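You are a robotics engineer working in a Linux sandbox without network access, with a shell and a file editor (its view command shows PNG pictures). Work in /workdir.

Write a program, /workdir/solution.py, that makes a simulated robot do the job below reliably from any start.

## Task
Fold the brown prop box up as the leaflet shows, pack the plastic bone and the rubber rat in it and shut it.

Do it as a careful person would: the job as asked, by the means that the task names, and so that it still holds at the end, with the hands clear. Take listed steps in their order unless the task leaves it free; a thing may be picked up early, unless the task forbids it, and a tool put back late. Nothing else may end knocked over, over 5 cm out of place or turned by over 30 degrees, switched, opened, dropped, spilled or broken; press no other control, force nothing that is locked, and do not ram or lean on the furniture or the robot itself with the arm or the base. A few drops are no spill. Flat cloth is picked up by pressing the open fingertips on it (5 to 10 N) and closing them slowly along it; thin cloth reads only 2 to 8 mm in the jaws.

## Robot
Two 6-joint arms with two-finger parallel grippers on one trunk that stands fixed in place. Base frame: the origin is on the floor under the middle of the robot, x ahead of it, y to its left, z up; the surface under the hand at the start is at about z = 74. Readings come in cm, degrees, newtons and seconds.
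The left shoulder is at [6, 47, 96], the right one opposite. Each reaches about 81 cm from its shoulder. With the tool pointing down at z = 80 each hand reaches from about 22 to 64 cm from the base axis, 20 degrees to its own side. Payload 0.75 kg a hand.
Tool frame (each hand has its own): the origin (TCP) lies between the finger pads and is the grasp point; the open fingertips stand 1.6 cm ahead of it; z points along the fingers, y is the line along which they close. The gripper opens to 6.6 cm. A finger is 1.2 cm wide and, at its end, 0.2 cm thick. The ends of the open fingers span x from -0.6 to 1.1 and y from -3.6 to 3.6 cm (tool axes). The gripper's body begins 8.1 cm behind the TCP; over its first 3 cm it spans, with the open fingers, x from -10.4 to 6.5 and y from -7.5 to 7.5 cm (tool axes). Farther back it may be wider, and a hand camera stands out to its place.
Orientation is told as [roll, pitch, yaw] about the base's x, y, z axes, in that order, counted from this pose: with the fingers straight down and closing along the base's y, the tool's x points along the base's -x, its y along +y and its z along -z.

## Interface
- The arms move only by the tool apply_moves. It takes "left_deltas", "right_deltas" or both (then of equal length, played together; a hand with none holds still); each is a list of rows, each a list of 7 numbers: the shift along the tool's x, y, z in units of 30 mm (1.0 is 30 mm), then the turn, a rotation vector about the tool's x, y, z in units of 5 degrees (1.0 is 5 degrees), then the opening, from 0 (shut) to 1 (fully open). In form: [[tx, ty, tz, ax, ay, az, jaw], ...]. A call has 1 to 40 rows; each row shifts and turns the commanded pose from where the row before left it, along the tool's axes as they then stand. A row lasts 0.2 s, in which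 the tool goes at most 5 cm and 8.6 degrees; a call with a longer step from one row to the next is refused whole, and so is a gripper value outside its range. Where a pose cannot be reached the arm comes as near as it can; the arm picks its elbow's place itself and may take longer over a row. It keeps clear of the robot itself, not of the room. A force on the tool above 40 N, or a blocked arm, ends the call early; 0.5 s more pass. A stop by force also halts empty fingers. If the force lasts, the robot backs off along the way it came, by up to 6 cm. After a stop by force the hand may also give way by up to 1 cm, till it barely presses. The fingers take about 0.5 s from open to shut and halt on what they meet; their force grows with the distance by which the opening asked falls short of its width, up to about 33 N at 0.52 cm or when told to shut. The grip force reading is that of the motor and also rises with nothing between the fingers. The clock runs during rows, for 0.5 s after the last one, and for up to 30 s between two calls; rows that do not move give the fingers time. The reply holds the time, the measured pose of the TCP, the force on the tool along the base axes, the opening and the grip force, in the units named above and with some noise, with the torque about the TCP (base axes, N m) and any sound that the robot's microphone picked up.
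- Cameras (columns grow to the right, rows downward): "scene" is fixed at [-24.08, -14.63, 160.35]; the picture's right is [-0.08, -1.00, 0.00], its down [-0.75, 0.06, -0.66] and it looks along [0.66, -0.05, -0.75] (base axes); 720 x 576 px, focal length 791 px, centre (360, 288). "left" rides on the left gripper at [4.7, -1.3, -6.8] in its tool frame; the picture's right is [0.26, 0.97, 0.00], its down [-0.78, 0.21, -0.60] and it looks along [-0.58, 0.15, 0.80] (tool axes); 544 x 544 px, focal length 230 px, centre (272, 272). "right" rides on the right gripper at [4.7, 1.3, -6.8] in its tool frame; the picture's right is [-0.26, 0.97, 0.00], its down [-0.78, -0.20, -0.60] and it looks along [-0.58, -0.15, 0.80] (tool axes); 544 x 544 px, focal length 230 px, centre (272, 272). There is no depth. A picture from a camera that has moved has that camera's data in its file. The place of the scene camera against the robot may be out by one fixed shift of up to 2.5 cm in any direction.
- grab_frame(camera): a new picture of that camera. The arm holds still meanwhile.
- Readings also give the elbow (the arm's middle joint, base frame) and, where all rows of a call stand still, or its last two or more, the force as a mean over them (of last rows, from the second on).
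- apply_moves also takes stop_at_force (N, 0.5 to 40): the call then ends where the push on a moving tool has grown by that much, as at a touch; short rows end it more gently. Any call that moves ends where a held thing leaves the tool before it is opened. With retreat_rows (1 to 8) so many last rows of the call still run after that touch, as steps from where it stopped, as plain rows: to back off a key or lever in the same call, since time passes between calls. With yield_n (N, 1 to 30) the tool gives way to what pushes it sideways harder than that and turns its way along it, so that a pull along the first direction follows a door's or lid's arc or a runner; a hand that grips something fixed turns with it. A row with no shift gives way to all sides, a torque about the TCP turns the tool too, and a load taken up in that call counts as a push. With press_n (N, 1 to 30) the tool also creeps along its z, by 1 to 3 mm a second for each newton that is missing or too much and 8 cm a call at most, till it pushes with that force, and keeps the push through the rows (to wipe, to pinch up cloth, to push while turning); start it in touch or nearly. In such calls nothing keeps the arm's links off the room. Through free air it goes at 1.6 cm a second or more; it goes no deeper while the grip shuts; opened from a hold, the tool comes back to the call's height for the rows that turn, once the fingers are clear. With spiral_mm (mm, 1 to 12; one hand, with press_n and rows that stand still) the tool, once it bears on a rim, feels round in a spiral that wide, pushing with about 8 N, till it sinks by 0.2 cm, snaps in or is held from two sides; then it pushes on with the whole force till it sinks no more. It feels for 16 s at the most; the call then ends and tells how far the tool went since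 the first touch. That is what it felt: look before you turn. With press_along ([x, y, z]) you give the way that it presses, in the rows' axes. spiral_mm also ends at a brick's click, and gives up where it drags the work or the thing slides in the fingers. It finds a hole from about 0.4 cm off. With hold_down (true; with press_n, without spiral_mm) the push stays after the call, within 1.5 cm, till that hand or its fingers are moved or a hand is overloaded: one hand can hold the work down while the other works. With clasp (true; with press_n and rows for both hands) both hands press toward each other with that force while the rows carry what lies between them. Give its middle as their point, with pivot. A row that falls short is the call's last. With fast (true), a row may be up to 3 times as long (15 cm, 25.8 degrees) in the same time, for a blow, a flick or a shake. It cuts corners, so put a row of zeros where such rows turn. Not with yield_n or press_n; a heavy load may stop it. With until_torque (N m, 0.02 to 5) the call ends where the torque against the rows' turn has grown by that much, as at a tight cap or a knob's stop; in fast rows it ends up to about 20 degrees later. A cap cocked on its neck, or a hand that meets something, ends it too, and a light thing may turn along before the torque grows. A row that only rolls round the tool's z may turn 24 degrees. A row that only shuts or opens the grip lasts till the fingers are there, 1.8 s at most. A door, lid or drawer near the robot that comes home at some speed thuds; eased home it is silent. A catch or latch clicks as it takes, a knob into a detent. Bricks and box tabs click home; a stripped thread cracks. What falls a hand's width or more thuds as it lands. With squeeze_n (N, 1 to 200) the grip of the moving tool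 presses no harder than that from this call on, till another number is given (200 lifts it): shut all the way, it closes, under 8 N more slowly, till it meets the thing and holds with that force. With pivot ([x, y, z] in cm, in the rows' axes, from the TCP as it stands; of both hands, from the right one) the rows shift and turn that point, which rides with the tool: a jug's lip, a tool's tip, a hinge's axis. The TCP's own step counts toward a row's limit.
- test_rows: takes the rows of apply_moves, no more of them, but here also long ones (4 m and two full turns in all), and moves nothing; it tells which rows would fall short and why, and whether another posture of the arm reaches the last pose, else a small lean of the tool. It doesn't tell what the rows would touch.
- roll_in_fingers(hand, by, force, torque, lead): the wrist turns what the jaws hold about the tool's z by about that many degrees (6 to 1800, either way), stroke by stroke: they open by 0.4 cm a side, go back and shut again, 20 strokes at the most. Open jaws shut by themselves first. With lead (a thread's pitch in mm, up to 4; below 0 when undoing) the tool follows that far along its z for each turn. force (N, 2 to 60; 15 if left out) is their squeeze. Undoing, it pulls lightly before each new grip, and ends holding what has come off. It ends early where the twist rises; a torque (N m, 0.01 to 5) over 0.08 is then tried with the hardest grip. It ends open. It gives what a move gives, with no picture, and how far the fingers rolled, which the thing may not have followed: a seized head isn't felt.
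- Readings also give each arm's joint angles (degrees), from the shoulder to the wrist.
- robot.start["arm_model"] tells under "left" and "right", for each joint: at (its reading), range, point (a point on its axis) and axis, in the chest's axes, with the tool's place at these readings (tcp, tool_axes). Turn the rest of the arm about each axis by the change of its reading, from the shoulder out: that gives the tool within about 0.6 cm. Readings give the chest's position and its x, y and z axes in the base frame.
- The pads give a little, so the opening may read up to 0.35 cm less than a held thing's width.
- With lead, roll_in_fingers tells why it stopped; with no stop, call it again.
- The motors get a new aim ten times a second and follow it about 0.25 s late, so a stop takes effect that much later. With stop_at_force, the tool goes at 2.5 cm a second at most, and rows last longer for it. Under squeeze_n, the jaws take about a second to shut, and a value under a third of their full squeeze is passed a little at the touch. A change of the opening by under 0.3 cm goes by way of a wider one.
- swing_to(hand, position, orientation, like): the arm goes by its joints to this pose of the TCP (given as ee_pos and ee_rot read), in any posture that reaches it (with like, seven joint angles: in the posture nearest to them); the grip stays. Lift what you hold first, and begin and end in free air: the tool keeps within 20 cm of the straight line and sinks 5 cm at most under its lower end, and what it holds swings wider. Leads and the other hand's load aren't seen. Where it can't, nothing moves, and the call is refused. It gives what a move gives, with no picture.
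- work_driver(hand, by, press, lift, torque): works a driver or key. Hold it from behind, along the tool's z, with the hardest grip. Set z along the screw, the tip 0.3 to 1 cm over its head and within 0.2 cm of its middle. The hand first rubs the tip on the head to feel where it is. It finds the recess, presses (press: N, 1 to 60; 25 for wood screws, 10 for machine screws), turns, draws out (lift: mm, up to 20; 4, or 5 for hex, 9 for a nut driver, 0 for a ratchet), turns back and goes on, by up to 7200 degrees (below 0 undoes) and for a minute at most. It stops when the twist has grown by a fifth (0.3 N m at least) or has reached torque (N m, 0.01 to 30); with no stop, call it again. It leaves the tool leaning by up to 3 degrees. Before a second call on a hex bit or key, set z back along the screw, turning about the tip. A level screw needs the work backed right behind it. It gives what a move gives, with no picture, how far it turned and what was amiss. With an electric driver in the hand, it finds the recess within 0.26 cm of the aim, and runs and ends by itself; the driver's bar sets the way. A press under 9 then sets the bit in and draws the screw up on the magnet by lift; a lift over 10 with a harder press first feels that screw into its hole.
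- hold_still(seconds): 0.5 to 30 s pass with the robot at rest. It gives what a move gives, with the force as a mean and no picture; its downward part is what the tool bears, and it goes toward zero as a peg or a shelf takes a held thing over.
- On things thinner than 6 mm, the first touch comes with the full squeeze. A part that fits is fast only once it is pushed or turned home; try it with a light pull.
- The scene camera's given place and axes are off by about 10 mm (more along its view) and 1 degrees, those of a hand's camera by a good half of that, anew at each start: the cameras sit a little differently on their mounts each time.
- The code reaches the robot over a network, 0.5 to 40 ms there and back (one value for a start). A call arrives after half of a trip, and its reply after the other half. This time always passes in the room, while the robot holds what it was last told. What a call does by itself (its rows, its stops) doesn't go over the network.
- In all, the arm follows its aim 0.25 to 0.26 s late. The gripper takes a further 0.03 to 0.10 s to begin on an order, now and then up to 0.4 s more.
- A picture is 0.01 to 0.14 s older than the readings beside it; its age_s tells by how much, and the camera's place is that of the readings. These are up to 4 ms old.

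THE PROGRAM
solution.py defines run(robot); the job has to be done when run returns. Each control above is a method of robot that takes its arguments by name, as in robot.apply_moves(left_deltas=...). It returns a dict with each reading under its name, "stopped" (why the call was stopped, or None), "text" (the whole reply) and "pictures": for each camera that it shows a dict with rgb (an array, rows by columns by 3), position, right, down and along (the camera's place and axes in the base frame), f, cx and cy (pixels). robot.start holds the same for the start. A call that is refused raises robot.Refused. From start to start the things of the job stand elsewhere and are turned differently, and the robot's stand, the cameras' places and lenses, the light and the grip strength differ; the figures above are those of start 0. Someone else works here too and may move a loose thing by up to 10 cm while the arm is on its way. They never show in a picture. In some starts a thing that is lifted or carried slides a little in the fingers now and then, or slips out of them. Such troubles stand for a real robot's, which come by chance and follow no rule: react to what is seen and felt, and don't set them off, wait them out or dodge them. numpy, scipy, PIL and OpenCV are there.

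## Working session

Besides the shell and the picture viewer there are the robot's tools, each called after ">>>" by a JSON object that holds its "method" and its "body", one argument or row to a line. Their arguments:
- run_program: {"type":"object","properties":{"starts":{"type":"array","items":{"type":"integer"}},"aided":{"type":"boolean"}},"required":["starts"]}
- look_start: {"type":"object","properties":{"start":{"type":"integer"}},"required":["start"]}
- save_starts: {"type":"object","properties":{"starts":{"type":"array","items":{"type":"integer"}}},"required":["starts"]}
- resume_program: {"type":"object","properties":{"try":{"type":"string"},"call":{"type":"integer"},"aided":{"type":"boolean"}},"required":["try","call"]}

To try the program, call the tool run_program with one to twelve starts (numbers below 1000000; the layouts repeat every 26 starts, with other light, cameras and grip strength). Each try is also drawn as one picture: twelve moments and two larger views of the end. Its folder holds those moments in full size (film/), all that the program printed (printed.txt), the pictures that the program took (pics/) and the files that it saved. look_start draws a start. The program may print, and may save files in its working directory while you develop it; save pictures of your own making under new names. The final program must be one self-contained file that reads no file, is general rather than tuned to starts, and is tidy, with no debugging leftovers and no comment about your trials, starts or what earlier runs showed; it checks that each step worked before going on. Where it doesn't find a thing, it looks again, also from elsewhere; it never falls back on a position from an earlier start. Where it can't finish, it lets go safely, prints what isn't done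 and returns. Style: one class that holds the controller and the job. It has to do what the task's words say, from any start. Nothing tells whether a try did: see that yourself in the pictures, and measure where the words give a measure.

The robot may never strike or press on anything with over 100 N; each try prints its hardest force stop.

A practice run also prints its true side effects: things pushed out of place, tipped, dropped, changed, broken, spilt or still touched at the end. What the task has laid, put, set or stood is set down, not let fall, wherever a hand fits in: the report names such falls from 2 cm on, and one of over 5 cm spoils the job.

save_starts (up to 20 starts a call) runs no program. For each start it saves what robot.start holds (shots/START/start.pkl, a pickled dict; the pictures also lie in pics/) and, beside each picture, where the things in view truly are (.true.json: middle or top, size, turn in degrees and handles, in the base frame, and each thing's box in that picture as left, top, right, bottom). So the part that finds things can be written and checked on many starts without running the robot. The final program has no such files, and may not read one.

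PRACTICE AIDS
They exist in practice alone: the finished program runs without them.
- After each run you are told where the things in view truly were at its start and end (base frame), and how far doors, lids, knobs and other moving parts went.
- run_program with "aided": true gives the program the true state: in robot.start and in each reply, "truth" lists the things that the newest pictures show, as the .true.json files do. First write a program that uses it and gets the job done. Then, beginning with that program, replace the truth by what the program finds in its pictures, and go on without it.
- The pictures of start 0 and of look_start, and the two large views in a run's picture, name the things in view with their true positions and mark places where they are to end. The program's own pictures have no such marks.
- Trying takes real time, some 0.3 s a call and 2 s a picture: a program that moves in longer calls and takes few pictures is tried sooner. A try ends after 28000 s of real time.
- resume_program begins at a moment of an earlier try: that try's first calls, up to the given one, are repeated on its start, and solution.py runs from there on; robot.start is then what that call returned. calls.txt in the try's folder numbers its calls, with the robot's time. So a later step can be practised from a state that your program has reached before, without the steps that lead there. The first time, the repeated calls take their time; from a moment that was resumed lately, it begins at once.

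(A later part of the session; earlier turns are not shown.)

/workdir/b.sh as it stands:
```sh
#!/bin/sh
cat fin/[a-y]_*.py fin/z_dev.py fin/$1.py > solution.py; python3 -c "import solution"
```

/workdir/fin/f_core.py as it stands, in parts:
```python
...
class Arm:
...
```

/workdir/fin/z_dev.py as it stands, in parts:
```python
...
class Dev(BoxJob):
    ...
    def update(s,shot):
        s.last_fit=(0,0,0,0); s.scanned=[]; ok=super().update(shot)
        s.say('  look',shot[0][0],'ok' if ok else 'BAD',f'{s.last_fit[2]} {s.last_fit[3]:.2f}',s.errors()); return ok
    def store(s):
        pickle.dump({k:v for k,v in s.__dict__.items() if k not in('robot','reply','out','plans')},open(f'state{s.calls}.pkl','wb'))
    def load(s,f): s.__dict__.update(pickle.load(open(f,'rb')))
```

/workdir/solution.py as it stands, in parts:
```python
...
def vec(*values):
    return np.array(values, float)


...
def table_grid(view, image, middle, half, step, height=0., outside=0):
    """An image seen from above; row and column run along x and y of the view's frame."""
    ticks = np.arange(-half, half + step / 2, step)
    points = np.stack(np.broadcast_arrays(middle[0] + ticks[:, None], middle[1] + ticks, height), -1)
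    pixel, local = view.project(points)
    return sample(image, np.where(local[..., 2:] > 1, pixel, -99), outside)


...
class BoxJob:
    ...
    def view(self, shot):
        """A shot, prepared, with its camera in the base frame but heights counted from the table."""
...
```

>>> {"method": "run_program", "body": {
  "starts": [26,27,33,38,43,46,49,50],
  "aided": true
}}

```text
start 26: the program ran to its end; ended at 33 s after 18 calls; force stops 0; side effects: none; picture: runs/055_start26/film.png
truly, at the start (base frame, cm): brown prop box middle [36.4, -23.6, 74.1], turned 136.0 degrees; plastic bone middle [29.9, 1.7, 75.2], turned 1.0 degrees; brown prop box inside top [36.3, -23.8, 74.3], turned 136.0 degrees; rubber rat middle [51.1, -3.4, 75.3], turned 125.0 degrees; leaflet middle [61.3, -42.4, 87.3], turned -144.0 degrees; brown prop box left side middle [44.1, -31.0, 74.1], turned to 0.0 degrees (shut 90.0, open 0.0); brown prop box left back ear middle [36.4, -39.0, 74.1], turned to 0.0 degrees (shut 90.0, open 0.0); brown prop box right front ear middle [36.7, -8.2, 74.1], turned to -0.0 degrees (shut 90.0, open 0.0); brown prop box left front ear middle [51.9, -22.9, 74.1], turned to -0.0 degrees (shut 90.0, open 0.0); brown prop box back wall middle [28.7, -31.6, 74.1], turned to -0.0 degrees (shut 90.0, open 0.0); brown prop box left lid wing middle [28.0, -46.2, 74.1], turned to 0.0 degrees (shut 90.0, open 0.0); brown prop box inner wall middle [48.0, -11.7, 74.1], turned to 0.0 degrees (shut 90.0, open 0.0); brown prop box wall top middle [46.1, -13.7, 74.1], turned to -0.0 degrees (shut 90.0, open 0.0); brown prop box front wall middle [44.2, -15.7, 74.1], turned to -0.0 degrees (shut 90.0, open 0.0); brown prop box right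 side middle [28.8, -16.3, 74.1], turned to 0.0 degrees (shut 90.0, open 0.0); brown prop box lid middle [21.3, -39.3, 74.1], turned to 0.0 degrees (shut 90.0, open 0.0)
truly, at the end (base frame, cm): brown prop box middle [36.4, -23.6, 74.1], turned 136.0 degrees; plastic bone middle [29.9, 1.7, 75.2], turned 1.0 degrees; brown prop box inside top [36.3, -23.8, 74.3], turned 136.0 degrees; rubber rat middle [51.1, -3.4, 75.3], turned 125.0 degrees; brown prop box left lid wing middle [28.0, -46.2, 74.1], turned to 0.0 degrees (shut 90.0, open 0.0); brown prop box lid middle [21.3, -39.3, 74.1], turned to 0.0 degrees (shut 90.0, open 0.0); brown prop box left back ear middle [36.4, -39.0, 74.1], turned to 0.0 degrees (shut 90.0, open 0.0); brown prop box back wall middle [28.7, -31.6, 74.1], turned to -0.0 degrees (shut 90.0, open 0.0); brown prop box lid flap middle [14.3, -46.5, 74.1], turned to 0.0 degrees (shut 90.0, open 0.0); brown prop box right lid wing middle [14.2, -32.8, 74.1], turned to 0.0 degrees (shut 90.0, open 0.0); brown prop box left side middle [44.1, -31.0, 74.1], turned to 0.0 degrees (shut 90.0, open 0.0); brown prop box right back ear middle [21.1, -24.2, 74.1], turned to 0.0 degrees (shut 90.0, open 0.0); leaflet middle [61.3, -42.4, 87.3], turned -144.0 degrees; brown prop box right side middle [28.8, -16.3, 74.1], turned to 0.0 degrees (shut 90.0, open 0.0); brown prop box left front ear middle [51.9, -22.9, 74.1], turned to -0.0 degrees (shut 90.0, open 0.0); brown prop box front wall middle [44.2, -15.7, 74.1], turned to -0.0 degrees (shut 90.0, open 0.0)
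truly, parts that move: brown prop box left side turns from 90 (shut) to 0 (open) degrees: 0 at the start, 0 to 0 on the way, 0 at the end; brown prop box left back ear turns from 90 (shut) to 0 (open) degrees: 0 at the start, 0 to 0 on the way, 0 at the end; brown prop box right front ear turns from 90 (shut) to 0 (open) degrees: -0 at the start, -0 to -0 on the way, -0 at the end; brown prop box left front ear turns from 90 (shut) to 0 (open) degrees: -0 at the start, -0 to -0 on the way, -0 at the end; brown prop box back wall turns from 90 (shut) to 0 (open) degrees: -0 at the start, -0 to -0 on the way, -0 at the end; brown prop box left lid wing turns from 90 (shut) to 0 (open) degrees: 0 at the start, 0 to 0 on the way, 0 at the end; brown prop box inner wall turns from 90 (shut) to 0 (open) degrees: 0 at the start, 0 to 0 on the way, 0 at the end; brown prop box wall top turns from 90 (shut) to 0 (open) degrees: -0 at the start, -0 to -0 on the way, -0 at the end

start 27: the program ran to its end; ended at 33 s after 18 calls; force stops 0; side effects: none; picture: runs/055_start27/film.png
truly, at the start (base frame, cm): brown prop box middle [38.3, -3.8, 74.1], turned 178.0 degrees; plastic bone middle [53.4, 24.5, 75.2], turned -149.0 degrees; brown prop box inside top [38.3, -4.0, 74.3], turned 178.0 degrees; rubber rat middle [65.6, 14.7, 75.3], turned 86.0 degrees; brown prop box inner wall middle [38.7, 12.9, 74.1], turned to 0.0 degrees (shut 90.0, open 0.0); brown prop box wall top middle [38.6, 10.1, 74.1], turned to -0.0 degrees (shut 90.0, open 0.0); brown prop box back wall middle [38.0, -14.9, 74.1], turned to -0.0 degrees (shut 90.0, open 0.0); brown prop box right back ear middle [27.4, -14.6, 74.1], turned to 0.0 degrees (shut 90.0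, open 0.0); brown prop box front wall middle [38.6, 7.3, 74.1], turned to -0.0 degrees (shut 90.0, open 0.0); brown prop box right side middle [27.7, -3.5, 74.1], turned to 0.0 degrees (shut 90.0, open 0.0); brown prop box right front ear middle [28.0, 7.7, 74.1], turned to -0.0 degrees (shut 90.0, open 0.0); brown prop box left front ear middle [49.2, 7.2, 74.1], turned to -0.0 degrees (shut 90.0, open 0.0); brown prop box lid middle [37.7, -25.5, 74.1], turned to 0.0 degrees (shut 90.0, open 0.0); brown prop box left back ear middle [48.6, -15.1, 74.1], turned to 0.0 degrees (shut 90.0, open 0.0); brown prop box right lid wing middle [28.1, -25.6, 74.1], turned to 0.0 degrees (shut 90.0, open 0.0); brown prop box left side middle [48.9, -4.1, 74.1], turned to 0.0 degrees (shut 90.0, open 0.0)
truly, at the end (base frame, cm): brown prop box middle [38.3, -3.8, 74.1], turned 178.0 degrees; plastic bone middle [53.4, 24.5, 75.2], turned -149.0 degrees; brown prop box inside top [38.3, -4.0, 74.3], turned 178.0 degrees; rubber rat middle [65.6, 14.7, 75.3], turned 86.0 degrees; brown prop box lid flap middle [37.4, -35.6, 74.1], turned to 0.0 degrees (shut 90.0, open 0.0); brown prop box right front ear middle [28.0, 7.7, 74.1], turned to -0.0 degrees (shut 90.0, open 0.0); brown prop box right lid wing middle [28.1, -25.6, 74.1], turned to 0.0 degrees (shut 90.0, open 0.0); brown prop box inner wall middle [38.7, 12.9, 74.1], turned to 0.0 degrees (shut 90.0, open 0.0); brown prop box lid middle [37.7, -25.5, 74.1], turned to 0.0 degrees (shut 90.0, open 0.0); brown prop box wall top middle [38.6, 10.1, 74.1], turned to -0.0 degrees (shut 90.0, open 0.0); brown prop box front wall middle [38.6, 7.3, 74.1], turned to -0.0 degrees (shut 90.0, open 0.0); brown prop box left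 lid wing middle [47.3, -26.1, 74.1], turned to 0.0 degrees (shut 90.0, open 0.0); brown prop box right side middle [27.7, -3.5, 74.1], turned to 0.0 degrees (shut 90.0, open 0.0); brown prop box right back ear middle [27.4, -14.6, 74.1], turned to 0.0 degrees (shut 90.0, open 0.0); brown prop box back wall middle [38.0, -14.9, 74.1], turned to -0.0 degrees (shut 90.0, open 0.0); brown prop box left front ear middle [49.2, 7.2, 74.1], turned to -0.0 degrees (shut 90.0, open 0.0)
truly, parts that move: brown prop box inner wall turns from 90 (shut) to 0 (open) degrees: 0 at the start, 0 to 0 on the way, 0 at the end; brown prop box wall top turns from 90 (shut) to 0 (open) degrees: -0 at the start, -0 to -0 on the way, -0 at the end; brown prop box back wall turns from 90 (shut) to 0 (open) degrees: -0 at the start, -0 to -0 on the way, -0 at the end; brown prop box right back ear turns from 90 (shut) to 0 (open) degrees: 0 at the start, 0 to 0 on the way, 0 at the end; brown prop box front wall turns from 90 (shut) to 0 (open) degrees: -0 at the start, -0 to -0 on the way, -0 at the end; brown prop box right side turns from 90 (shut) to 0 (open) degrees: 0 at the start, 0 to 0 on the way, 0 at the end; brown prop box right front ear turns from 90 (shut) to 0 (open) degrees: -0 at the start, -0 to -0 on the way, -0 at the end; brown prop box left front ear turns from 90 (shut) to 0 (open) degrees: -0 at the start, -0 to -0 on the way, -0 at the end

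start 33: the program ran to its end; ended at 36 s after 18 calls; force stops 0; side effects: none; picture: runs/055_start33/film.png
truly, at the start (base frame, cm): brown prop box middle [49.1, -19.3, 74.1], turned 168.0 degrees; plastic bone middle [43.5, 10.1, 75.2], turned 59.0 degrees; brown prop box inside top [49.1, -19.5, 74.3], turned 168.0 degrees; rubber rat middle [57.7, 8.7, 75.3], turned 136.0 degrees; brown prop box right side middle [38.7, -17.1, 74.1], turned to 0.0 degrees (shut 90.0, open 0.0); brown prop box right back ear middle [36.5, -28.0, 74.1], turned to 0.0 degrees (shut 90.0, open 0.0); brown prop box back wall middle [46.8, -30.2, 74.1], turned to -0.0 degrees (shut 90.0, open 0.0); brown prop box right front ear middle [41.0, -6.1, 74.1], turned to -0.0 degrees (shut 90.0, open 0.0); brown prop box right lid wing middle [35.2, -38.9, 74.1], turned to 0.0 degrees (shut 90.0, open 0.0); brown prop box front wall middle [51.4, -8.4, 74.1], turned to -0.0 degrees (shut 90.0, open 0.0); brown prop box lid middle [44.6, -40.6, 74.1], turned to 0.0 degrees (shut 90.0, open 0.0); brown prop box wall top middle [52.0, -5.7, 74.1], turned to -0.0 degrees (shut 90.0, open 0.0); brown prop box left side middle [59.5, -21.5, 74.1], turned to 0.0 degrees (shut 90.0, open 0.0); brown prop box left back ear middle [57.2, -32.3, 74.1], turned to 0.0 degrees (shut 90.0, open 0.0); brown prop box inner wall middle [52.5, -3.0, 74.1], turned to 0.0 degrees (shut 90.0, open 0.0); brown prop box left front ear middle [61.8, -10.5, 74.1], turned to -0.0 degrees (shut 90.0, open 0.0)
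truly, at the end (base frame, cm): brown prop box middle [49.1, -19.3, 74.1], turned 168.0 degrees; plastic bone middle [43.5, 10.1, 75.2], turned 59.0 degrees; brown prop box inside top [49.1, -19.5, 74.3], turned 168.0 degrees; rubber rat middle [57.7, 8.7, 75.3], turned 136.0 degrees; brown prop box right lid wing middle [35.2, -38.9, 74.1], turned to 0.0 degrees (shut 90.0, open 0.0); brown prop box lid flap middle [42.6, -50.5, 74.1], turned to 0.0 degrees (shut 90.0, open 0.0); brown prop box lid middle [44.6, -40.6, 74.1], turned to 0.0 degrees (shut 90.0, open 0.0); brown prop box right back ear middle [36.5, -28.0, 74.1], turned to 0.0 degrees (shut 90.0, open 0.0); brown prop box back wall middle [46.8, -30.2, 74.1], turned to -0.0 degrees (shut 90.0, open 0.0); brown prop box left lid wing middle [54.0, -42.9, 74.1], turned to 0.0 degrees (shut 90.0, open 0.0); brown prop box right side middle [38.7, -17.1, 74.1], turned to 0.0 degrees (shut 90.0, open 0.0); brown prop box left back ear middle [57.2, -32.3, 74.1], turned to 0.0 degrees (shut 90.0, open 0.0)
truly, parts that move: brown prop box right side turns from 90 (shut) to 0 (open) degrees: 0 at the start, 0 to 0 on the way, 0 at the end; brown prop box right back ear turns from 90 (shut) to 0 (open) degrees: 0 at the start, 0 to 0 on the way, 0 at the end; brown prop box back wall turns from 90 (shut) to 0 (open) degrees: -0 at the start, -0 to -0 on the way, -0 at the end; brown prop box right front ear turns from 90 (shut) to 0 (open) degrees: -0 at the start, -0 to -0 on the way, -0 at the end; brown prop box right lid wing turns from 90 (shut) to 0 (open) degrees: 0 at the start, 0 to 0 on the way, 0 at the end; brown prop box front wall turns from 90 (shut) to 0 (open) degrees: -0 at the start, -0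 to -0 on the way, -0 at the end; brown prop box lid turns from 90 (shut) to 0 (open) degrees: 0 at the start, 0 to 0 on the way, 0 at the end; brown prop box wall top turns from 90 (shut) to 0 (open) degrees: -0 at the start, -0 to -0 on the way, -0 at the end

start 38: the program ran to its end; ended at 33 s after 18 calls; force stops 0; side effects: none; picture: runs/055_start38/film.png
truly, at the start (base frame, cm): brown prop box middle [46.2, 4.3, 74.1], turned 144.0 degrees; plastic bone middle [33.8, 26.1, 75.2], turned -17.0 degrees; brown prop box inside top [46.1, 4.2, 74.3], turned 144.0 degrees; rubber rat middle [53.6, 26.6, 75.3], turned 10.0 degrees; brown prop box back wall middle [39.6, -4.6, 74.1], turned to -0.0 degrees (shut 90.0, open 0.0); brown prop box lid middle [33.3, -13.1, 74.1], turned to 0.0 degrees (shut 90.0, open 0.0); brown prop box right back ear middle [31.1, 1.7, 74.1], turned to 0.0 degrees (shut 90.0, open 0.0); brown prop box right lid wing middle [25.3, -7.7, 74.1], turned to 0.0 degrees (shut 90.0, open 0.0); brown prop box left back ear middle [48.1, -10.9, 74.1], turned to 0.0 degrees (shut 90.0, open 0.0); brown prop box left lid wing middle [40.8, -19.1, 74.1], turned to 0.0 degrees (shut 90.0, open 0.0); brown prop box lid flap middle [27.2, -21.3, 74.1], turned to 0.0 degrees (shut 90.0, open 0.0); brown prop box right side middle [37.6, 10.6, 74.1], turned to 0.0 degrees (shut 90.0, open 0.0); brown prop box left side middle [54.7, -2.0, 74.1], turned to 0.0 degrees (shut 90.0, open 0.0); brown prop box right front ear middle [44.3, 19.7, 74.1], turned to -0.0 degrees (shut 90.0, open 0.0); brown prop box front wall middle [52.8, 13.3, 74.1], turned to -0.0 degrees (shut 90.0, open 0.0); brown prop box wall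 top middle [54.4, 15.5, 74.1], turned to -0.0 degrees (shut 90.0, open 0.0)
truly, at the end (base frame, cm): brown prop box middle [46.2, 4.3, 74.1], turned 144.0 degrees; plastic bone middle [33.8, 26.1, 75.2], turned -17.0 degrees; brown prop box inside top [46.1, 4.2, 74.3], turned 144.0 degrees; rubber rat middle [53.6, 26.6, 75.3], turned 10.0 degrees; brown prop box right side middle [37.6, 10.6, 74.1], turned to 0.0 degrees (shut 90.0, open 0.0); brown prop box right front ear middle [44.3, 19.7, 74.1], turned to -0.0 degrees (shut 90.0, open 0.0); brown prop box lid flap middle [27.2, -21.3, 74.1], turned to 0.0 degrees (shut 90.0, open 0.0); brown prop box right back ear middle [31.1, 1.7, 74.1], turned to 0.0 degrees (shut 90.0, open 0.0); brown prop box left lid wing middle [40.8, -19.1, 74.1], turned to 0.0 degrees (shut 90.0, open 0.0); brown prop box right lid wing middle [25.3, -7.7, 74.1], turned to 0.0 degrees (shut 90.0, open 0.0); brown prop box lid middle [33.3, -13.1, 74.1], turned to 0.0 degrees (shut 90.0, open 0.0); brown prop box front wall middle [52.8, 13.3, 74.1], turned to -0.0 degrees (shut 90.0, open 0.0)
truly, parts that move: brown prop box back wall turns from 90 (shut) to 0 (open) degrees: -0 at the start, -0 to -0 on the way, -0 at the end; brown prop box lid turns from 90 (shut) to 0 (open) degrees: 0 at the start, 0 to 0 on the way, 0 at the end; brown prop box right back ear turns from 90 (shut) to 0 (open) degrees: 0 at the start, 0 to 0 on the way, 0 at the end; brown prop box right lid wing turns from 90 (shut) to 0 (open) degrees: 0 at the start, 0 to 0 on the way, 0 at the end; brown prop box left back ear turns from 90 (shut) to 0 (open) degrees: 0 at the start, 0 to 0 on the way, 0 at the end; brown prop box left lid wing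 turns from 90 (shut) to 0 (open) degrees: 0 at the start, 0 to 0 on the way, 0 at the end; brown prop box lid flap turns from 90 (shut) to 0 (open) degrees: 0 at the start, 0 to 0 on the way, 0 at the end; brown prop box right side turns from 90 (shut) to 0 (open) degrees: 0 at the start, 0 to 0 on the way, 0 at the end

start 43: the program ran to its end; ended at 33 s after 18 calls; force stops 0; side effects: none; picture: runs/055_start43/film.png
truly, at the start (base frame, cm): brown prop box middle [32.9, -10.3, 74.1], turned 163.0 degrees; plastic bone middle [26.0, 15.3, 75.2], turned -86.0 degrees; brown prop box inside top [32.8, -10.4, 74.3], turned 163.0 degrees; rubber rat middle [51.1, 8.6, 75.3], turned 38.0 degrees; brown prop box inner wall middle [37.7, 5.7, 74.1], turned to 0.0 degrees (shut 90.0, open 0.0); brown prop box wall top middle [36.9, 3.0, 74.1], turned to -0.0 degrees (shut 90.0, open 0.0); brown prop box front wall middle [36.1, 0.4, 74.1], turned to -0.0 degrees (shut 90.0, open 0.0); brown prop box right front ear middle [26.0, 3.6, 74.1], turned to -0.0 degrees (shut 90.0, open 0.0); brown prop box left side middle [43.0, -13.4, 74.1], turned to 0.0 degrees (shut 90.0, open 0.0); brown prop box back wall middle [29.6, -20.9, 74.1], turned to -0.0 degrees (shut 90.0, open 0.0); brown prop box right side middle [22.7, -7.2, 74.1], turned to 0.0 degrees (shut 90.0, open 0.0); brown prop box left back ear middle [39.7, -24.0, 74.1], turned to 0.0 degrees (shut 90.0, open 0.0); brown prop box left front ear middle [46.3, -2.6, 74.1], turned to -0.0 degrees (shut 90.0, open 0.0); brown prop box right back ear middle [19.5, -17.7, 74.1], turned to 0.0 degrees (shut 90.0, open 0.0); brown prop box lid middle [26.5, -31.0, 74.1], turned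 to 0.0 degrees (shut 90.0, open 0.0); brown prop box left lid wing middle [35.6, -34.2, 74.1], turned to 0.0 degrees (shut 90.0, open 0.0)
truly, at the end (base frame, cm): brown prop box middle [32.9, -10.3, 74.1], turned 163.0 degrees; plastic bone middle [26.0, 15.3, 75.2], turned -86.0 degrees; brown prop box inside top [32.8, -10.4, 74.3], turned 163.0 degrees; rubber rat middle [51.1, 8.6, 75.3], turned 38.0 degrees; brown prop box lid flap middle [23.5, -40.7, 74.1], turned to 0.0 degrees (shut 90.0, open 0.0); brown prop box left lid wing middle [35.6, -34.2, 74.1], turned to 0.0 degrees (shut 90.0, open 0.0); brown prop box lid middle [26.5, -31.0, 74.1], turned to 0.0 degrees (shut 90.0, open 0.0); brown prop box right lid wing middle [17.2, -28.5, 74.1], turned to 0.0 degrees (shut 90.0, open 0.0); brown prop box right front ear middle [26.0, 3.6, 74.1], turned to -0.0 degrees (shut 90.0, open 0.0); brown prop box left back ear middle [39.7, -24.0, 74.1], turned to 0.0 degrees (shut 90.0, open 0.0); brown prop box back wall middle [29.6, -20.9, 74.1], turned to -0.0 degrees (shut 90.0, open 0.0); brown prop box inner wall middle [37.7, 5.7, 74.1], turned to 0.0 degrees (shut 90.0, open 0.0); brown prop box wall top middle [36.9, 3.0, 74.1], turned to -0.0 degrees (shut 90.0, open 0.0); brown prop box front wall middle [36.1, 0.4, 74.1], turned to -0.0 degrees (shut 90.0, open 0.0); brown prop box right side middle [22.7, -7.2, 74.1], turned to 0.0 degrees (shut 90.0, open 0.0)
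truly, parts that move: brown prop box inner wall turns from 90 (shut) to 0 (open) degrees: 0 at the start, 0 to 0 on the way, 0 at the end; brown prop box wall top turns from 90 (shut) to 0 (open) degrees: -0 at the start, -0 to -0 on the way, -0 at the end; brown prop box front wall turns from 90 (shut) to 0 (open) degrees: -0 at the start, -0 to -0 on the way, -0 at the end; brown prop box right front ear turns from 90 (shut) to 0 (open) degrees: -0 at the start, -0 to -0 on the way, -0 at the end; brown prop box left side turns from 90 (shut) to 0 (open) degrees: 0 at the start, 0 to 0 on the way, 0 at the end; brown prop box back wall turns from 90 (shut) to 0 (open) degrees: -0 at the start, -0 to -0 on the way, -0 at the end; brown prop box right side turns from 90 (shut) to 0 (open) degrees: 0 at the start, 0 to 0 on the way, 0 at the end; brown prop box left back ear turns from 90 (shut) to 0 (open) degrees: 0 at the start, 0 to 0 on the way, 0 at the end

start 46: the program ran to its end; ended at 34 s after 18 calls; force stops 0; side effects: none; picture: runs/055_start46/film.png
truly, at the start (base frame, cm): brown prop box middle [31.7, -6.1, 74.1], turned -163.0 degrees; plastic bone middle [56.8, 11.1, 75.2], turned 16.0 degrees; brown prop box inside top [31.7, -6.3, 74.3], turned -163.0 degrees; rubber rat middle [52.3, 21.8, 75.3], turned 20.0 degrees; brown prop box back wall middle [35.0, -16.8, 74.1], turned to -0.0 degrees (shut 90.0, open 0.0); brown prop box left back ear middle [45.1, -13.6, 74.1], turned to 0.0 degrees (shut 90.0, open 0.0); brown prop box right back ear middle [24.8, -19.9, 74.1], turned to 0.0 degrees (shut 90.0, open 0.0); brown prop box left side middle [41.8, -3.0, 74.1], turned to 0.0 degrees (shut 90.0, open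 0.0); brown prop box right side middle [21.6, -9.3, 74.1], turned to 0.0 degrees (shut 90.0, open 0.0); brown prop box lid middle [38.1, -26.9, 74.1], turned to 0.0 degrees (shut 90.0, open 0.0); brown prop box inner wall middle [26.8, 9.8, 74.1], turned to 0.0 degrees (shut 90.0, open 0.0); brown prop box front wall middle [28.4, 4.5, 74.1], turned to -0.0 degrees (shut 90.0, open 0.0); brown prop box wall top middle [27.6, 7.1, 74.1], turned to -0.0 degrees (shut 90.0, open 0.0); brown prop box left front ear middle [38.5, 7.7, 74.1], turned to -0.0 degrees (shut 90.0, open 0.0); brown prop box left lid wing middle [47.4, -24.4, 74.1], turned to 0.0 degrees (shut 90.0, open 0.0); brown prop box right lid wing middle [29.0, -30.0, 74.1], turned to 0.0 degrees (shut 90.0, open 0.0)
truly, at the end (base frame, cm): brown prop box middle [31.7, -6.1, 74.1], turned -163.0 degrees; plastic bone middle [56.8, 11.1, 75.2], turned 16.0 degrees; brown prop box inside top [31.7, -6.3, 74.3], turned -163.0 degrees; rubber rat middle [52.3, 21.8, 75.3], turned 20.0 degrees; brown prop box inner wall middle [26.8, 9.8, 74.1], turned to 0.0 degrees (shut 90.0, open 0.0); brown prop box lid flap middle [41.1, -36.6, 74.1], turned to 0.0 degrees (shut 90.0, open 0.0); brown prop box right lid wing middle [29.0, -30.0, 74.1], turned to 0.0 degrees (shut 90.0, open 0.0); brown prop box wall top middle [27.6, 7.1, 74.1], turned to -0.0 degrees (shut 90.0, open 0.0); brown prop box lid middle [38.1, -26.9, 74.1], turned to 0.0 degrees (shut 90.0, open 0.0); brown prop box front wall middle [28.4, 4.5, 74.1], turned to -0.0 degrees (shut 90.0, open 0.0); brown prop box left front ear middle [38.5, 7.7, 74.1], turned to -0.0 degrees (shut 90.0, open 0.0); brown prop box right back ear middle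 [24.8, -19.9, 74.1], turned to 0.0 degrees (shut 90.0, open 0.0); brown prop box left lid wing middle [47.4, -24.4, 74.1], turned to 0.0 degrees (shut 90.0, open 0.0); brown prop box back wall middle [35.0, -16.8, 74.1], turned to -0.0 degrees (shut 90.0, open 0.0); brown prop box right side middle [21.6, -9.3, 74.1], turned to 0.0 degrees (shut 90.0, open 0.0); brown prop box left side middle [41.8, -3.0, 74.1], turned to 0.0 degrees (shut 90.0, open 0.0)
truly, parts that move: brown prop box back wall turns from 90 (shut) to 0 (open) degrees: -0 at the start, -0 to -0 on the way, -0 at the end; brown prop box left back ear turns from 90 (shut) to 0 (open) degrees: 0 at the start, 0 to 0 on the way, 0 at the end; brown prop box right back ear turns from 90 (shut) to 0 (open) degrees: 0 at the start, 0 to 0 on the way, 0 at the end; brown prop box left side turns from 90 (shut) to 0 (open) degrees: 0 at the start, 0 to 0 on the way, 0 at the end; brown prop box right side turns from 90 (shut) to 0 (open) degrees: 0 at the start, 0 to 0 on the way, 0 at the end; brown prop box lid turns from 90 (shut) to 0 (open) degrees: 0 at the start, 0 to 0 on the way, 0 at the end; brown prop box inner wall turns from 90 (shut) to 0 (open) degrees: 0 at the start, 0 to 0 on the way, 0 at the end; brown prop box front wall turns from 90 (shut) to 0 (open) degrees: -0 at the start, -0 to -0 on the way, -0 at the end

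start 49: the program ran to its end; ended at 33 s after 18 calls; force stops 0; side effects: none; picture: runs/055_start49/film.png
truly, at the start (base frame, cm): brown prop box middle [48.2, -10.2, 74.1], turned 178.0 degrees; plastic bone middle [47.1, 19.0, 75.2], turned -141.0 degrees; brown prop box inside top [48.2, -10.4, 74.3], turned 178.0 degrees; rubber rat middle [69.1, 20.7, 75.3], turned 20.0 degrees; brown prop box inner wall middle [48.9, 6.4, 74.1], turned to 0.0 degrees (shut 90.0, open 0.0); brown prop box right front ear middle [38.1, 1.5, 74.1], turned to -0.0 degrees (shut 90.0, open 0.0); brown prop box wall top middle [48.8, 3.7, 74.1], turned to -0.0 degrees (shut 90.0, open 0.0); brown prop box front wall middle [48.6, 0.9, 74.1], turned to -0.0 degrees (shut 90.0, open 0.0); brown prop box right side middle [37.6, -9.8, 74.1], turned to 0.0 degrees (shut 90.0, open 0.0); brown prop box right back ear middle [37.1, -20.8, 74.1], turned to 0.0 degrees (shut 90.0, open 0.0); brown prop box back wall middle [47.7, -21.3, 74.1], turned to -0.0 degrees (shut 90.0, open 0.0); brown prop box right lid wing middle [37.6, -31.8, 74.1], turned to 0.0 degrees (shut 90.0, open 0.0); brown prop box left front ear middle [59.2, 0.5, 74.1], turned to -0.0 degrees (shut 90.0, open 0.0); brown prop box lid middle [47.2, -31.9, 74.1], turned to 0.0 degrees (shut 90.0, open 0.0); brown prop box left side middle [58.8, -10.7, 74.1], turned to 0.0 degrees (shut 90.0, open 0.0); brown prop box left back ear middle [58.3, -21.7, 74.1], turned to 0.0 degrees (shut 90.0, open 0.0)
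truly, at the end (base frame, cm): brown prop box middle [48.2, -10.2, 74.1], turned 178.0 degrees; plastic bone middle [47.1, 19.0, 75.2], turned -141.0 degrees; brown prop box inside top [48.2, -10.4, 74.3], turned 178.0 degrees; rubber rat middle [69.1, 20.7, 75.3], turned 20.0 degrees; brown prop box right lid wing middle [37.6, -31.8, 74.1], turned to 0.0 degrees (shut 90.0, open 0.0); brown prop box lid flap middle [46.8, -42.1, 74.1], turned to 0.0 degrees (shut 90.0, open 0.0); brown prop box lid middle [47.2, -31.9, 74.1], turned to 0.0 degrees (shut 90.0, open 0.0); brown prop box right back ear middle [37.1, -20.8, 74.1], turned to 0.0 degrees (shut 90.0, open 0.0); brown prop box right front ear middle [38.1, 1.5, 74.1], turned to -0.0 degrees (shut 90.0, open 0.0); brown prop box back wall middle [47.7, -21.3, 74.1], turned to -0.0 degrees (shut 90.0, open 0.0); brown prop box left lid wing middle [56.8, -32.7, 74.1], turned to 0.0 degrees (shut 90.0, open 0.0); brown prop box inner wall middle [48.9, 6.4, 74.1], turned to 0.0 degrees (shut 90.0, open 0.0)
truly, parts that move: brown prop box inner wall turns from 90 (shut) to 0 (open) degrees: 0 at the start, 0 to 0 on the way, 0 at the end; brown prop box right front ear turns from 90 (shut) to 0 (open) degrees: -0 at the start, -0 to -0 on the way, -0 at the end; brown prop box wall top turns from 90 (shut) to 0 (open) degrees: -0 at the start, -0 to -0 on the way, -0 at the end; brown prop box front wall turns from 90 (shut) to 0 (open) degrees: -0 at the start, -0 to -0 on the way, -0 at the end; brown prop box right side turns from 90 (shut) to 0 (open) degrees: 0 at the start, 0 to 0 on the way, 0 at the end; brown prop box right back ear turns from 90 (shut) to 0 (open) degrees: 0 at the start, 0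 to 0 on the way, 0 at the end; brown prop box back wall turns from 90 (shut) to 0 (open) degrees: -0 at the start, -0 to -0 on the way, -0 at the end; brown prop box right lid wing turns from 90 (shut) to 0 (open) degrees: 0 at the start, 0 to 0 on the way, 0 at the end

start 50: the program ran to its end; ended at 33 s after 18 calls; force stops 0; side effects: none; picture: runs/055_start50/film.png
truly, at the start (base frame, cm): brown prop box middle [33.5, -13.2, 74.1], turned 142.0 degrees; plastic bone middle [38.3, 9.8, 75.2], turned 43.0 degrees; brown prop box inside top [33.4, -13.3, 74.3], turned 142.0 degrees; rubber rat middle [54.1, -20.9, 75.3], turned 28.0 degrees; leaflet middle [54.6, -46.2, 87.3], turned -134.0 degrees; brown prop box left back ear middle [35.1, -28.4, 74.1], turned to 0.0 degrees (shut 90.0, open 0.0); brown prop box left side middle [41.9, -19.7, 74.1], turned to 0.0 degrees (shut 90.0, open 0.0); brown prop box right front ear middle [32.0, 2.2, 74.1], turned to -0.0 degrees (shut 90.0, open 0.0); brown prop box inner wall middle [43.7, 0.0, 74.1], turned to 0.0 degrees (shut 90.0, open 0.0); brown prop box left lid wing middle [27.6, -36.5, 74.1], turned to 0.0 degrees (shut 90.0, open 0.0); brown prop box wall top middle [42.1, -2.2, 74.1], turned to -0.0 degrees (shut 90.0, open 0.0); brown prop box front wall middle [40.4, -4.4, 74.1], turned to -0.0 degrees (shut 90.0, open 0.0); brown prop box right side middle [25.1, -6.7, 74.1], turned to 0.0 degrees (shut 90.0, open 0.0); brown prop box back wall middle [26.7, -22.0, 74.1], turned to -0.0 degrees (shut 90.0, open 0.0); brown prop box left front ear middle [48.8, -10.8, 74.1], turned to -0.0 degrees (shut 90.0, open 0.0); brown prop box lid middle [20.2, -30.4,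 74.1], turned to 0.0 degrees (shut 90.0, open 0.0)
truly, at the end (base frame, cm): brown prop box middle [33.5, -13.2, 74.1], turned 142.0 degrees; plastic bone middle [38.3, 9.8, 75.2], turned 43.0 degrees; brown prop box inside top [33.4, -13.3, 74.3], turned 142.0 degrees; rubber rat middle [54.1, -20.9, 75.3], turned 28.0 degrees; brown prop box left lid wing middle [27.6, -36.5, 74.1], turned to 0.0 degrees (shut 90.0, open 0.0); leaflet middle [54.6, -46.2, 87.3], turned -134.0 degrees; brown prop box lid flap middle [14.0, -38.4, 74.1], turned to 0.0 degrees (shut 90.0, open 0.0); brown prop box lid middle [20.2, -30.4, 74.1], turned to 0.0 degrees (shut 90.0, open 0.0); brown prop box left back ear middle [35.1, -28.4, 74.1], turned to 0.0 degrees (shut 90.0, open 0.0); brown prop box back wall middle [26.7, -22.0, 74.1], turned to -0.0 degrees (shut 90.0, open 0.0); brown prop box right front ear middle [32.0, 2.2, 74.1], turned to -0.0 degrees (shut 90.0, open 0.0); brown prop box right lid wing middle [12.4, -24.7, 74.1], turned to 0.0 degrees (shut 90.0, open 0.0); brown prop box left side middle [41.9, -19.7, 74.1], turned to 0.0 degrees (shut 90.0, open 0.0); brown prop box right back ear middle [18.4, -15.4, 74.1], turned to 0.0 degrees (shut 90.0, open 0.0); brown prop box right side middle [25.1, -6.7, 74.1], turned to 0.0 degrees (shut 90.0, open 0.0); brown prop box inner wall middle [43.7, 0.0, 74.1], turned to 0.0 degrees (shut 90.0, open 0.0)
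truly, parts that move: brown prop box left back ear turns from 90 (shut) to 0 (open) degrees: 0 at the start, 0 to 0 on the way, 0 at the end; brown prop box left side turns from 90 (shut) to 0 (open) degrees: 0 at the start, 0 to 0 on the way, 0 at the end; brown prop box right front ear turns from 90 (shut) to 0 (open) degrees: -0 at the start, -0 to -0 on the way, -0 at the end; brown prop box inner wall turns from 90 (shut) to 0 (open) degrees: 0 at the start, 0 to 0 on the way, 0 at the end; brown prop box left lid wing turns from 90 (shut) to 0 (open) degrees: 0 at the start, 0 to 0 on the way, 0 at the end; brown prop box wall top turns from 90 (shut) to 0 (open) degrees: -0 at the start, -0 to -0 on the way, -0 at the end; brown prop box front wall turns from 90 (shut) to 0 (open) degrees: -0 at the start, -0 to -0 on the way, -0 at the end; brown prop box right side turns from 90 (shut) to 0 (open) degrees: 0 at the start, 0 to 0 on the way, 0 at the end
```

```bash
cd /workdir; for d in runs/055*; do echo $d; grep -v '^#[0-9]* \[' $d/log.txt | cut -c1-150 | tr '\n' '|' | sed 's/  look//g'; echo; done; cat > tv3.py <<'EOF'
from solution import *
import glob,sys
def load(d):
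    s=BoxJob.__new__(Dev); s.load(sorted(glob.glob(d+'/state*.pkl'),key=lambda f:int(f.split('state')[-1][:-4]))[0]); s.out=open('/dev/null','w'); shots=[]
    for f in sorted(glob.glob(d+'/shot*.pkl'))[:6]:
        e=pickle.load(open(f,'rb')); c,p,q=e['shot']; p['rgb']=cv2.imdecode(p['rgb'],1); shots.append((c,p,q))
    return s,shots
if __name__=='__main__':
    rows=[]
    for d in sys.argv[1:]:
        s,shots=load(d); t=[]
        for sh in shots:
            v=s.view(sh)
            im=table_grid(v,sh[1]['rgb'],vec(55,-15),60,.4)[::-1,::-1].copy()
            for x in range(0,110,10):
                for y in range(-70,50,10): cv2.circle(im,(int((45-y)/.4),int((115-x)/.4)),2 if y==0 or x==50 else 1,(255,0,0),-1)
            t.append(im)
        rows.append(np.hstack(t))
    cv2.imwrite('v/a.png',np.vstack(rows)[...,::-1])
EOF
python3 tv3.py runs/055_start{26,27,38,43,49,50}
```

```text
runs/055_start26
#7  s ok 208 1.00 (35,-24,-44)e(-1.0,-0.3,0.5) |#9  r ok 220 0.93 (37,-22,-44)e(0.4,1.2,0.4) |#11  r ok 171 1.00 (37,-23,-43)e(0.5,0.9,0.6) |#13  r ok 81 1.00 (37,-23,-43)e(0.5,0.9,0.7) |#15  r BAD 0 0.00 (37,-23,-43)e(0.5,0.9,0.7) |#17  r ok 166 1.00 (37,-23,-43)e(0.3,0.6,0.7) |#18 Traceback (most recent call last):|  File "solution.py", line 980, in run|    s.park('right'); s.store()|                     ~~~~~~~^^|  File "solution.py", line 971, in store|    pickle.dump({k:v for k,v in s.__dict__.items() if k not in('robot','reply','out','plans')},open(f'state{s.calls}.pkl','wb'))|    ~~~~~~~~~~~^^^^^^^^^^^^^^^^^^^^^^^^^^^^^^^^^^^^^^^^^^^^^^^^^^^^^^^^^^^^^^^^^^^^^^^^^^^^^^^^^^^^^^^^^^^^^^^^^^^^^^^^^^^^^^^^^|_pickle.PicklingError: Can't pickle <class '<run_path>.Arm'>: import of module '<run_path>' failed||
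runs/055_start27
#7  s ok 325 0.98 (38,-4,-1)e(-0.2,-0.4,0.8) |#9  r ok 322 1.00 (38,-4,-1)e(-0.8,0.2,1.1) |#11  r ok 289 0.99 (38,-3,-1)e(-0.8,0.7,0.8) |#13  r ok 181 1.00 (37,-3,-1)e(-0.8,0.6,0.7) |#15  r ok 92 1.00 (38,-3,-1)e(-0.8,0.6,0.7) |#17  r ok 278 1.00 (38,-3,-1)e(-0.8,0.5,0.7) |#18 Traceback (most recent call last):|  File "solution.py", line 980, in run|    s.park('right'); s.store()|                     ~~~~~~~^^|  File "solution.py", line 971, in store|    pickle.dump({k:v for k,v in s.__dict__.items() if k not in('robot','reply','out','plans')},open(f'state{s.calls}.pkl','wb'))|    ~~~~~~~~~~~^^^^^^^^^^^^^^^^^^^^^^^^^^^^^^^^^^^^^^^^^^^^^^^^^^^^^^^^^^^^^^^^^^^^^^^^^^^^^^^^^^^^^^^^^^^^^^^^^^^^^^^^^^^^^^^^^|_pickle.PicklingError: Can't pickle <class '<run_path>.Arm'>: import of module '<run_path>' failed||
runs/055_start33
#7  s ok 279 1.00 (50,-20,-12)e(0.4,-0.2,0.2) |#9  r ok 296 1.00 (49,-19,-12)e(0.0,0.3,0.5) |#11  r ok 205 0.96 (49,-19,-12)e(-0.1,0.5,0.2) |#13  r ok 116 1.00 (49,-19,-12)e(-0.1,0.5,0.2) |#15  r BAD 0 0.00 (49,-19,-12)e(-0.1,0.5,0.2) |#17  r ok 243 1.00 (49,-19,-12)e(-0.3,0.4,0.2) |#18 Traceback (most recent call last):|  File "solution.py", line 980, in run|    s.park('right'); s.store()|                     ~~~~~~~^^|  File "solution.py", line 971, in store|    pickle.dump({k:v for k,v in s.__dict__.items() if k not in('robot','reply','out','plans')},open(f'state{s.calls}.pkl','wb'))|    ~~~~~~~~~~~^^^^^^^^^^^^^^^^^^^^^^^^^^^^^^^^^^^^^^^^^^^^^^^^^^^^^^^^^^^^^^^^^^^^^^^^^^^^^^^^^^^^^^^^^^^^^^^^^^^^^^^^^^^^^^^^^|_pickle.PicklingError: Can't pickle <class '<run_path>.Arm'>: import of module '<run_path>' failed||
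runs/055_start38
#7  s ok 222 1.00 (45,6,-36)e(-1.5,2.0,0.2) |#9  r ok 303 0.99 (45,5,-36)e(-0.8,0.6,0.2) |#11  r ok 265 0.99 (46,5,-36)e(-0.7,0.7,0.0) |#13  r ok 207 0.97 (45,5,-36)e(-0.8,0.8,0.0) |#15  r ok 133 1.00 (45,5,-36)e(-0.7,0.7,0.0) |#17  r ok 287 0.99 (46,5,-36)e(-0.6,0.6,0.1) |#18 Traceback (most recent call last):|  File "solution.py", line 980, in run|    s.park('right'); s.store()|                     ~~~~~~~^^|  File "solution.py", line 971, in store|    pickle.dump({k:v for k,v in s.__dict__.items() if k not in('robot','reply','out','plans')},open(f'state{s.calls}.pkl','wb'))|    ~~~~~~~~~~~^^^^^^^^^^^^^^^^^^^^^^^^^^^^^^^^^^^^^^^^^^^^^^^^^^^^^^^^^^^^^^^^^^^^^^^^^^^^^^^^^^^^^^^^^^^^^^^^^^^^^^^^^^^^^^^^^|_pickle.PicklingError: Can't pickle <class '<run_path>.Arm'>: import of module '<run_path>' failed||
runs/055_start43
#7  s ok 141 0.88 (34,-9,-16)e(1.3,1.0,0.9) |#9  r ok 236 1.00 (33,-10,-16)e(-0.3,0.8,1.1) |#11  r ok 170 0.99 (33,-9,-16)e(-0.2,1.1,0.7) |#13  r ok 133 1.00 (33,-9,-16)e(-0.1,0.9,0.7) |#15  r ok 45 1.00 (33,-9,-16)e(-0.1,0.9,0.7) |#17  r ok 247 1.00 (32,-10,-16)e(-0.5,0.5,0.6) |#18 Traceback (most recent call last):|  File "solution.py", line 980, in run|    s.park('right'); s.store()|                     ~~~~~~~^^|  File "solution.py", line 971, in store|    pickle.dump({k:v for k,v in s.__dict__.items() if k not in('robot','reply','out','plans')},open(f'state{s.calls}.pkl','wb'))|    ~~~~~~~~~~~^^^^^^^^^^^^^^^^^^^^^^^^^^^^^^^^^^^^^^^^^^^^^^^^^^^^^^^^^^^^^^^^^^^^^^^^^^^^^^^^^^^^^^^^^^^^^^^^^^^^^^^^^^^^^^^^^|_pickle.PicklingError: Can't pickle <class '<run_path>.Arm'>: import of module '<run_path>' failed||
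runs/055_start46
#7  s ok 146 1.00 (30,-8,17)e(-1.3,-1.6,0.2) |#9  r ok 250 1.00 (32,-6,17)e(-0.1,0.4,-0.2) |#11  r ok 246 0.98 (31,-6,17)e(-0.5,0.5,0.1) |#13  r ok 126 0.98 (31,-6,17)e(-0.6,0.3,0.1) |#15  r ok 67 0.99 (31,-6,17)e(-0.6,0.3,0.1) |#17  r ok 250 1.00 (31,-6,17)e(-0.8,0.2,0.1) |#18 Traceback (most recent call last):|  File "solution.py", line 980, in run|    s.park('right'); s.store()|                     ~~~~~~~^^|  File "solution.py", line 971, in store|    pickle.dump({k:v for k,v in s.__dict__.items() if k not in('robot','reply','out','plans')},open(f'state{s.calls}.pkl','wb'))|    ~~~~~~~~~~~^^^^^^^^^^^^^^^^^^^^^^^^^^^^^^^^^^^^^^^^^^^^^^^^^^^^^^^^^^^^^^^^^^^^^^^^^^^^^^^^^^^^^^^^^^^^^^^^^^^^^^^^^^^^^^^^^|_pickle.PicklingError: Can't pickle <class '<run_path>.Arm'>: import of module '<run_path>' failed||
runs/055_start49
#7  s ok 260 1.00 (49,-12,-4)e(1.2,-1.5,-1.6) |#9  r ok 308 0.99 (49,-10,-3)e(1.0,-0.3,-1.0) |#11  r ok 252 0.99 (49,-10,-3)e(0.6,0.1,-1.1) |#13  r ok 143 1.00 (49,-10,-3)e(0.5,0.0,-1.0) |#15  r ok 55 1.00 (49,-10,-3)e(0.5,-0.1,-0.9) |#17  r ok 241 1.00 (49,-10,-3)e(0.5,0.1,-0.9) |#18 Traceback (most recent call last):|  File "solution.py", line 980, in run|    s.park('right'); s.store()|                     ~~~~~~~^^|  File "solution.py", line 971, in store|    pickle.dump({k:v for k,v in s.__dict__.items() if k not in('robot','reply','out','plans')},open(f'state{s.calls}.pkl','wb'))|    ~~~~~~~~~~~^^^^^^^^^^^^^^^^^^^^^^^^^^^^^^^^^^^^^^^^^^^^^^^^^^^^^^^^^^^^^^^^^^^^^^^^^^^^^^^^^^^^^^^^^^^^^^^^^^^^^^^^^^^^^^^^^|_pickle.PicklingError: Can't pickle <class '<run_path>.Arm'>: import of module '<run_path>' failed||
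runs/055_start50
#7  s ok 223 1.00 (35,-14,-37)e(1.4,-0.5,1.3) |#9  r ok 197 0.99 (34,-13,-37)e(0.1,0.3,0.8) |#11  r ok 166 0.90 (34,-13,-37)e(0.1,0.4,0.8) |#13  r ok 133 1.00 (34,-13,-37)e(0.2,0.4,0.8) |#15  r BAD 15 0.94 (34,-13,-37)e(0.2,0.4,0.8) |#17  r ok 184 1.00 (34,-13,-37)e(0.1,0.4,0.7) |#18 Traceback (most recent call last):|  File "solution.py", line 980, in run|    s.park('right'); s.store()|                     ~~~~~~~^^|  File "solution.py", line 971, in store|    pickle.dump({k:v for k,v in s.__dict__.items() if k not in('robot','reply','out','plans')},open(f'state{s.calls}.pkl','wb'))|    ~~~~~~~~~~~^^^^^^^^^^^^^^^^^^^^^^^^^^^^^^^^^^^^^^^^^^^^^^^^^^^^^^^^^^^^^^^^^^^^^^^^^^^^^^^^^^^^^^^^^^^^^^^^^^^^^^^^^^^^^^^^^|_pickle.PicklingError: Can't pickle <class '<run_path>.Arm'>: import of module '<run_path>' failed||Traceback (most recent call last):
  File "/workdir/tv3.py", line 11, in <module>
    s,shots=load(d); t=[]
            ~~~~^^^
  File "/workdir/tv3.py", line 4, in load
    s=BoxJob.__new__(Dev); s.load(sorted(glob.glob(d+'/state*.pkl'),key=lambda f:int(f.split('state')[-1][:-4]))[0]); s.out=open('/dev/null','w'); shots=[]
                           ~~~~~~^^^^^^^^^^^^^^^^^^^^^^^^^^^^^^^^^^^^^^^^^^^^^^^^^^^^^^^^^^^^^^^^^^^^^^^^^^^^^^^^^^^
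  File "/workdir/solution.py", line 972, in load
    def load(s,f): s.__dict__.update(pickle.load(open(f,'rb')))
                                     ~~~~~~~~~~~^^^^^^^^^^^^^^
EOFError: Ran out of input
```

View /workdir/v/a.png

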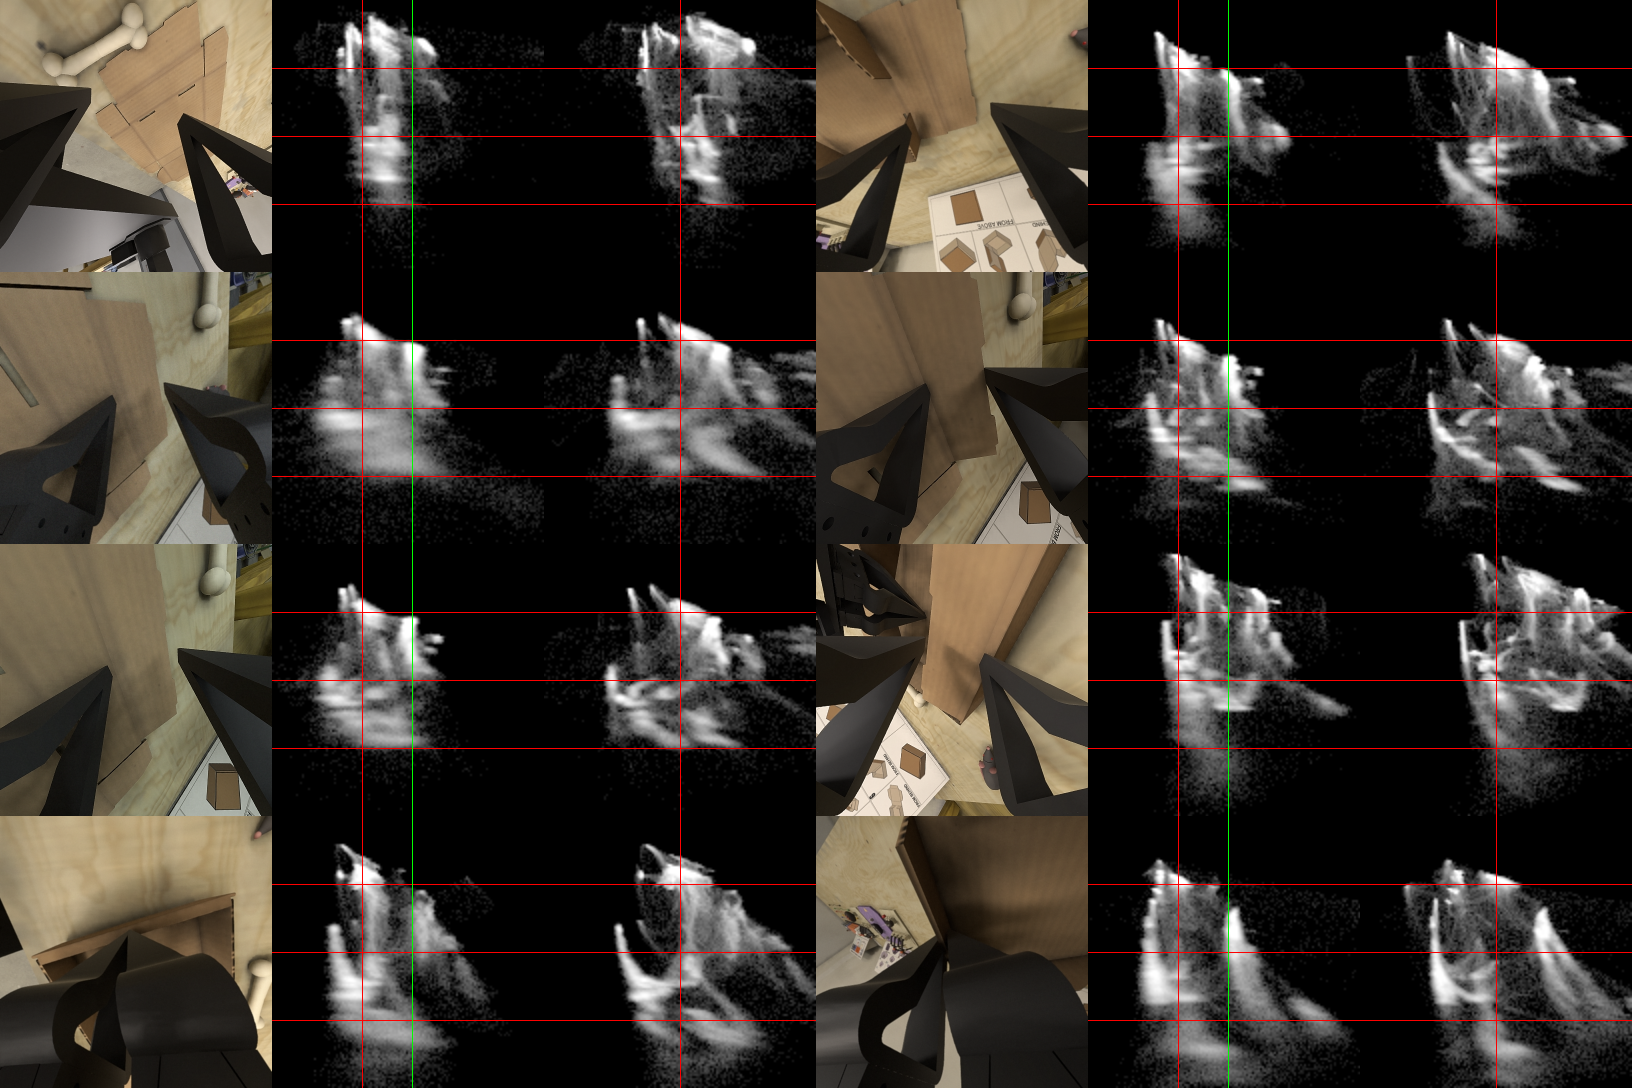

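```bash
cd /workdir; python3 - <<'EOF'
s=open('fin/z_dev.py').read()
a=s.index('    def store(s)')
s=s[:a]+'''    def store(s):
        d={k:v for k,v in s.__dict__.items() if k not in('robot','reply','out','plans','quality')}; d['arms']={h:vars(a) for h,a in s.arms.items()}
        pickle.dump(d,open(f'state{s.calls}.pkl','wb'))
    def load(s,f):
        s.__dict__.update(pickle.load(open(f,'rb'))); s.arms={h:Arm(**a) for h,a in s.arms.items()}
'''
open('fin/z_dev.py','w').write(s)
s=open('tv3.py').read()
s=s.replace("s.load(sorted(glob.glob(d+'/state*.pkl'),key=lambda f:int(f.split('state')[-1][:-4]))[0]); ","").replace("shots.append((c,p,q))","shots.append((c,p,q)); s.state,s.doubt,s.colours,s.T=e['state'],e['doubt'],e['colours'],e['T']")
open('tv3.py','w').write(s)
EOF
./b.sh x1; python3 tv3.py runs/055_start{26,27,38,43,49,50}
```

```text
(no output)
```

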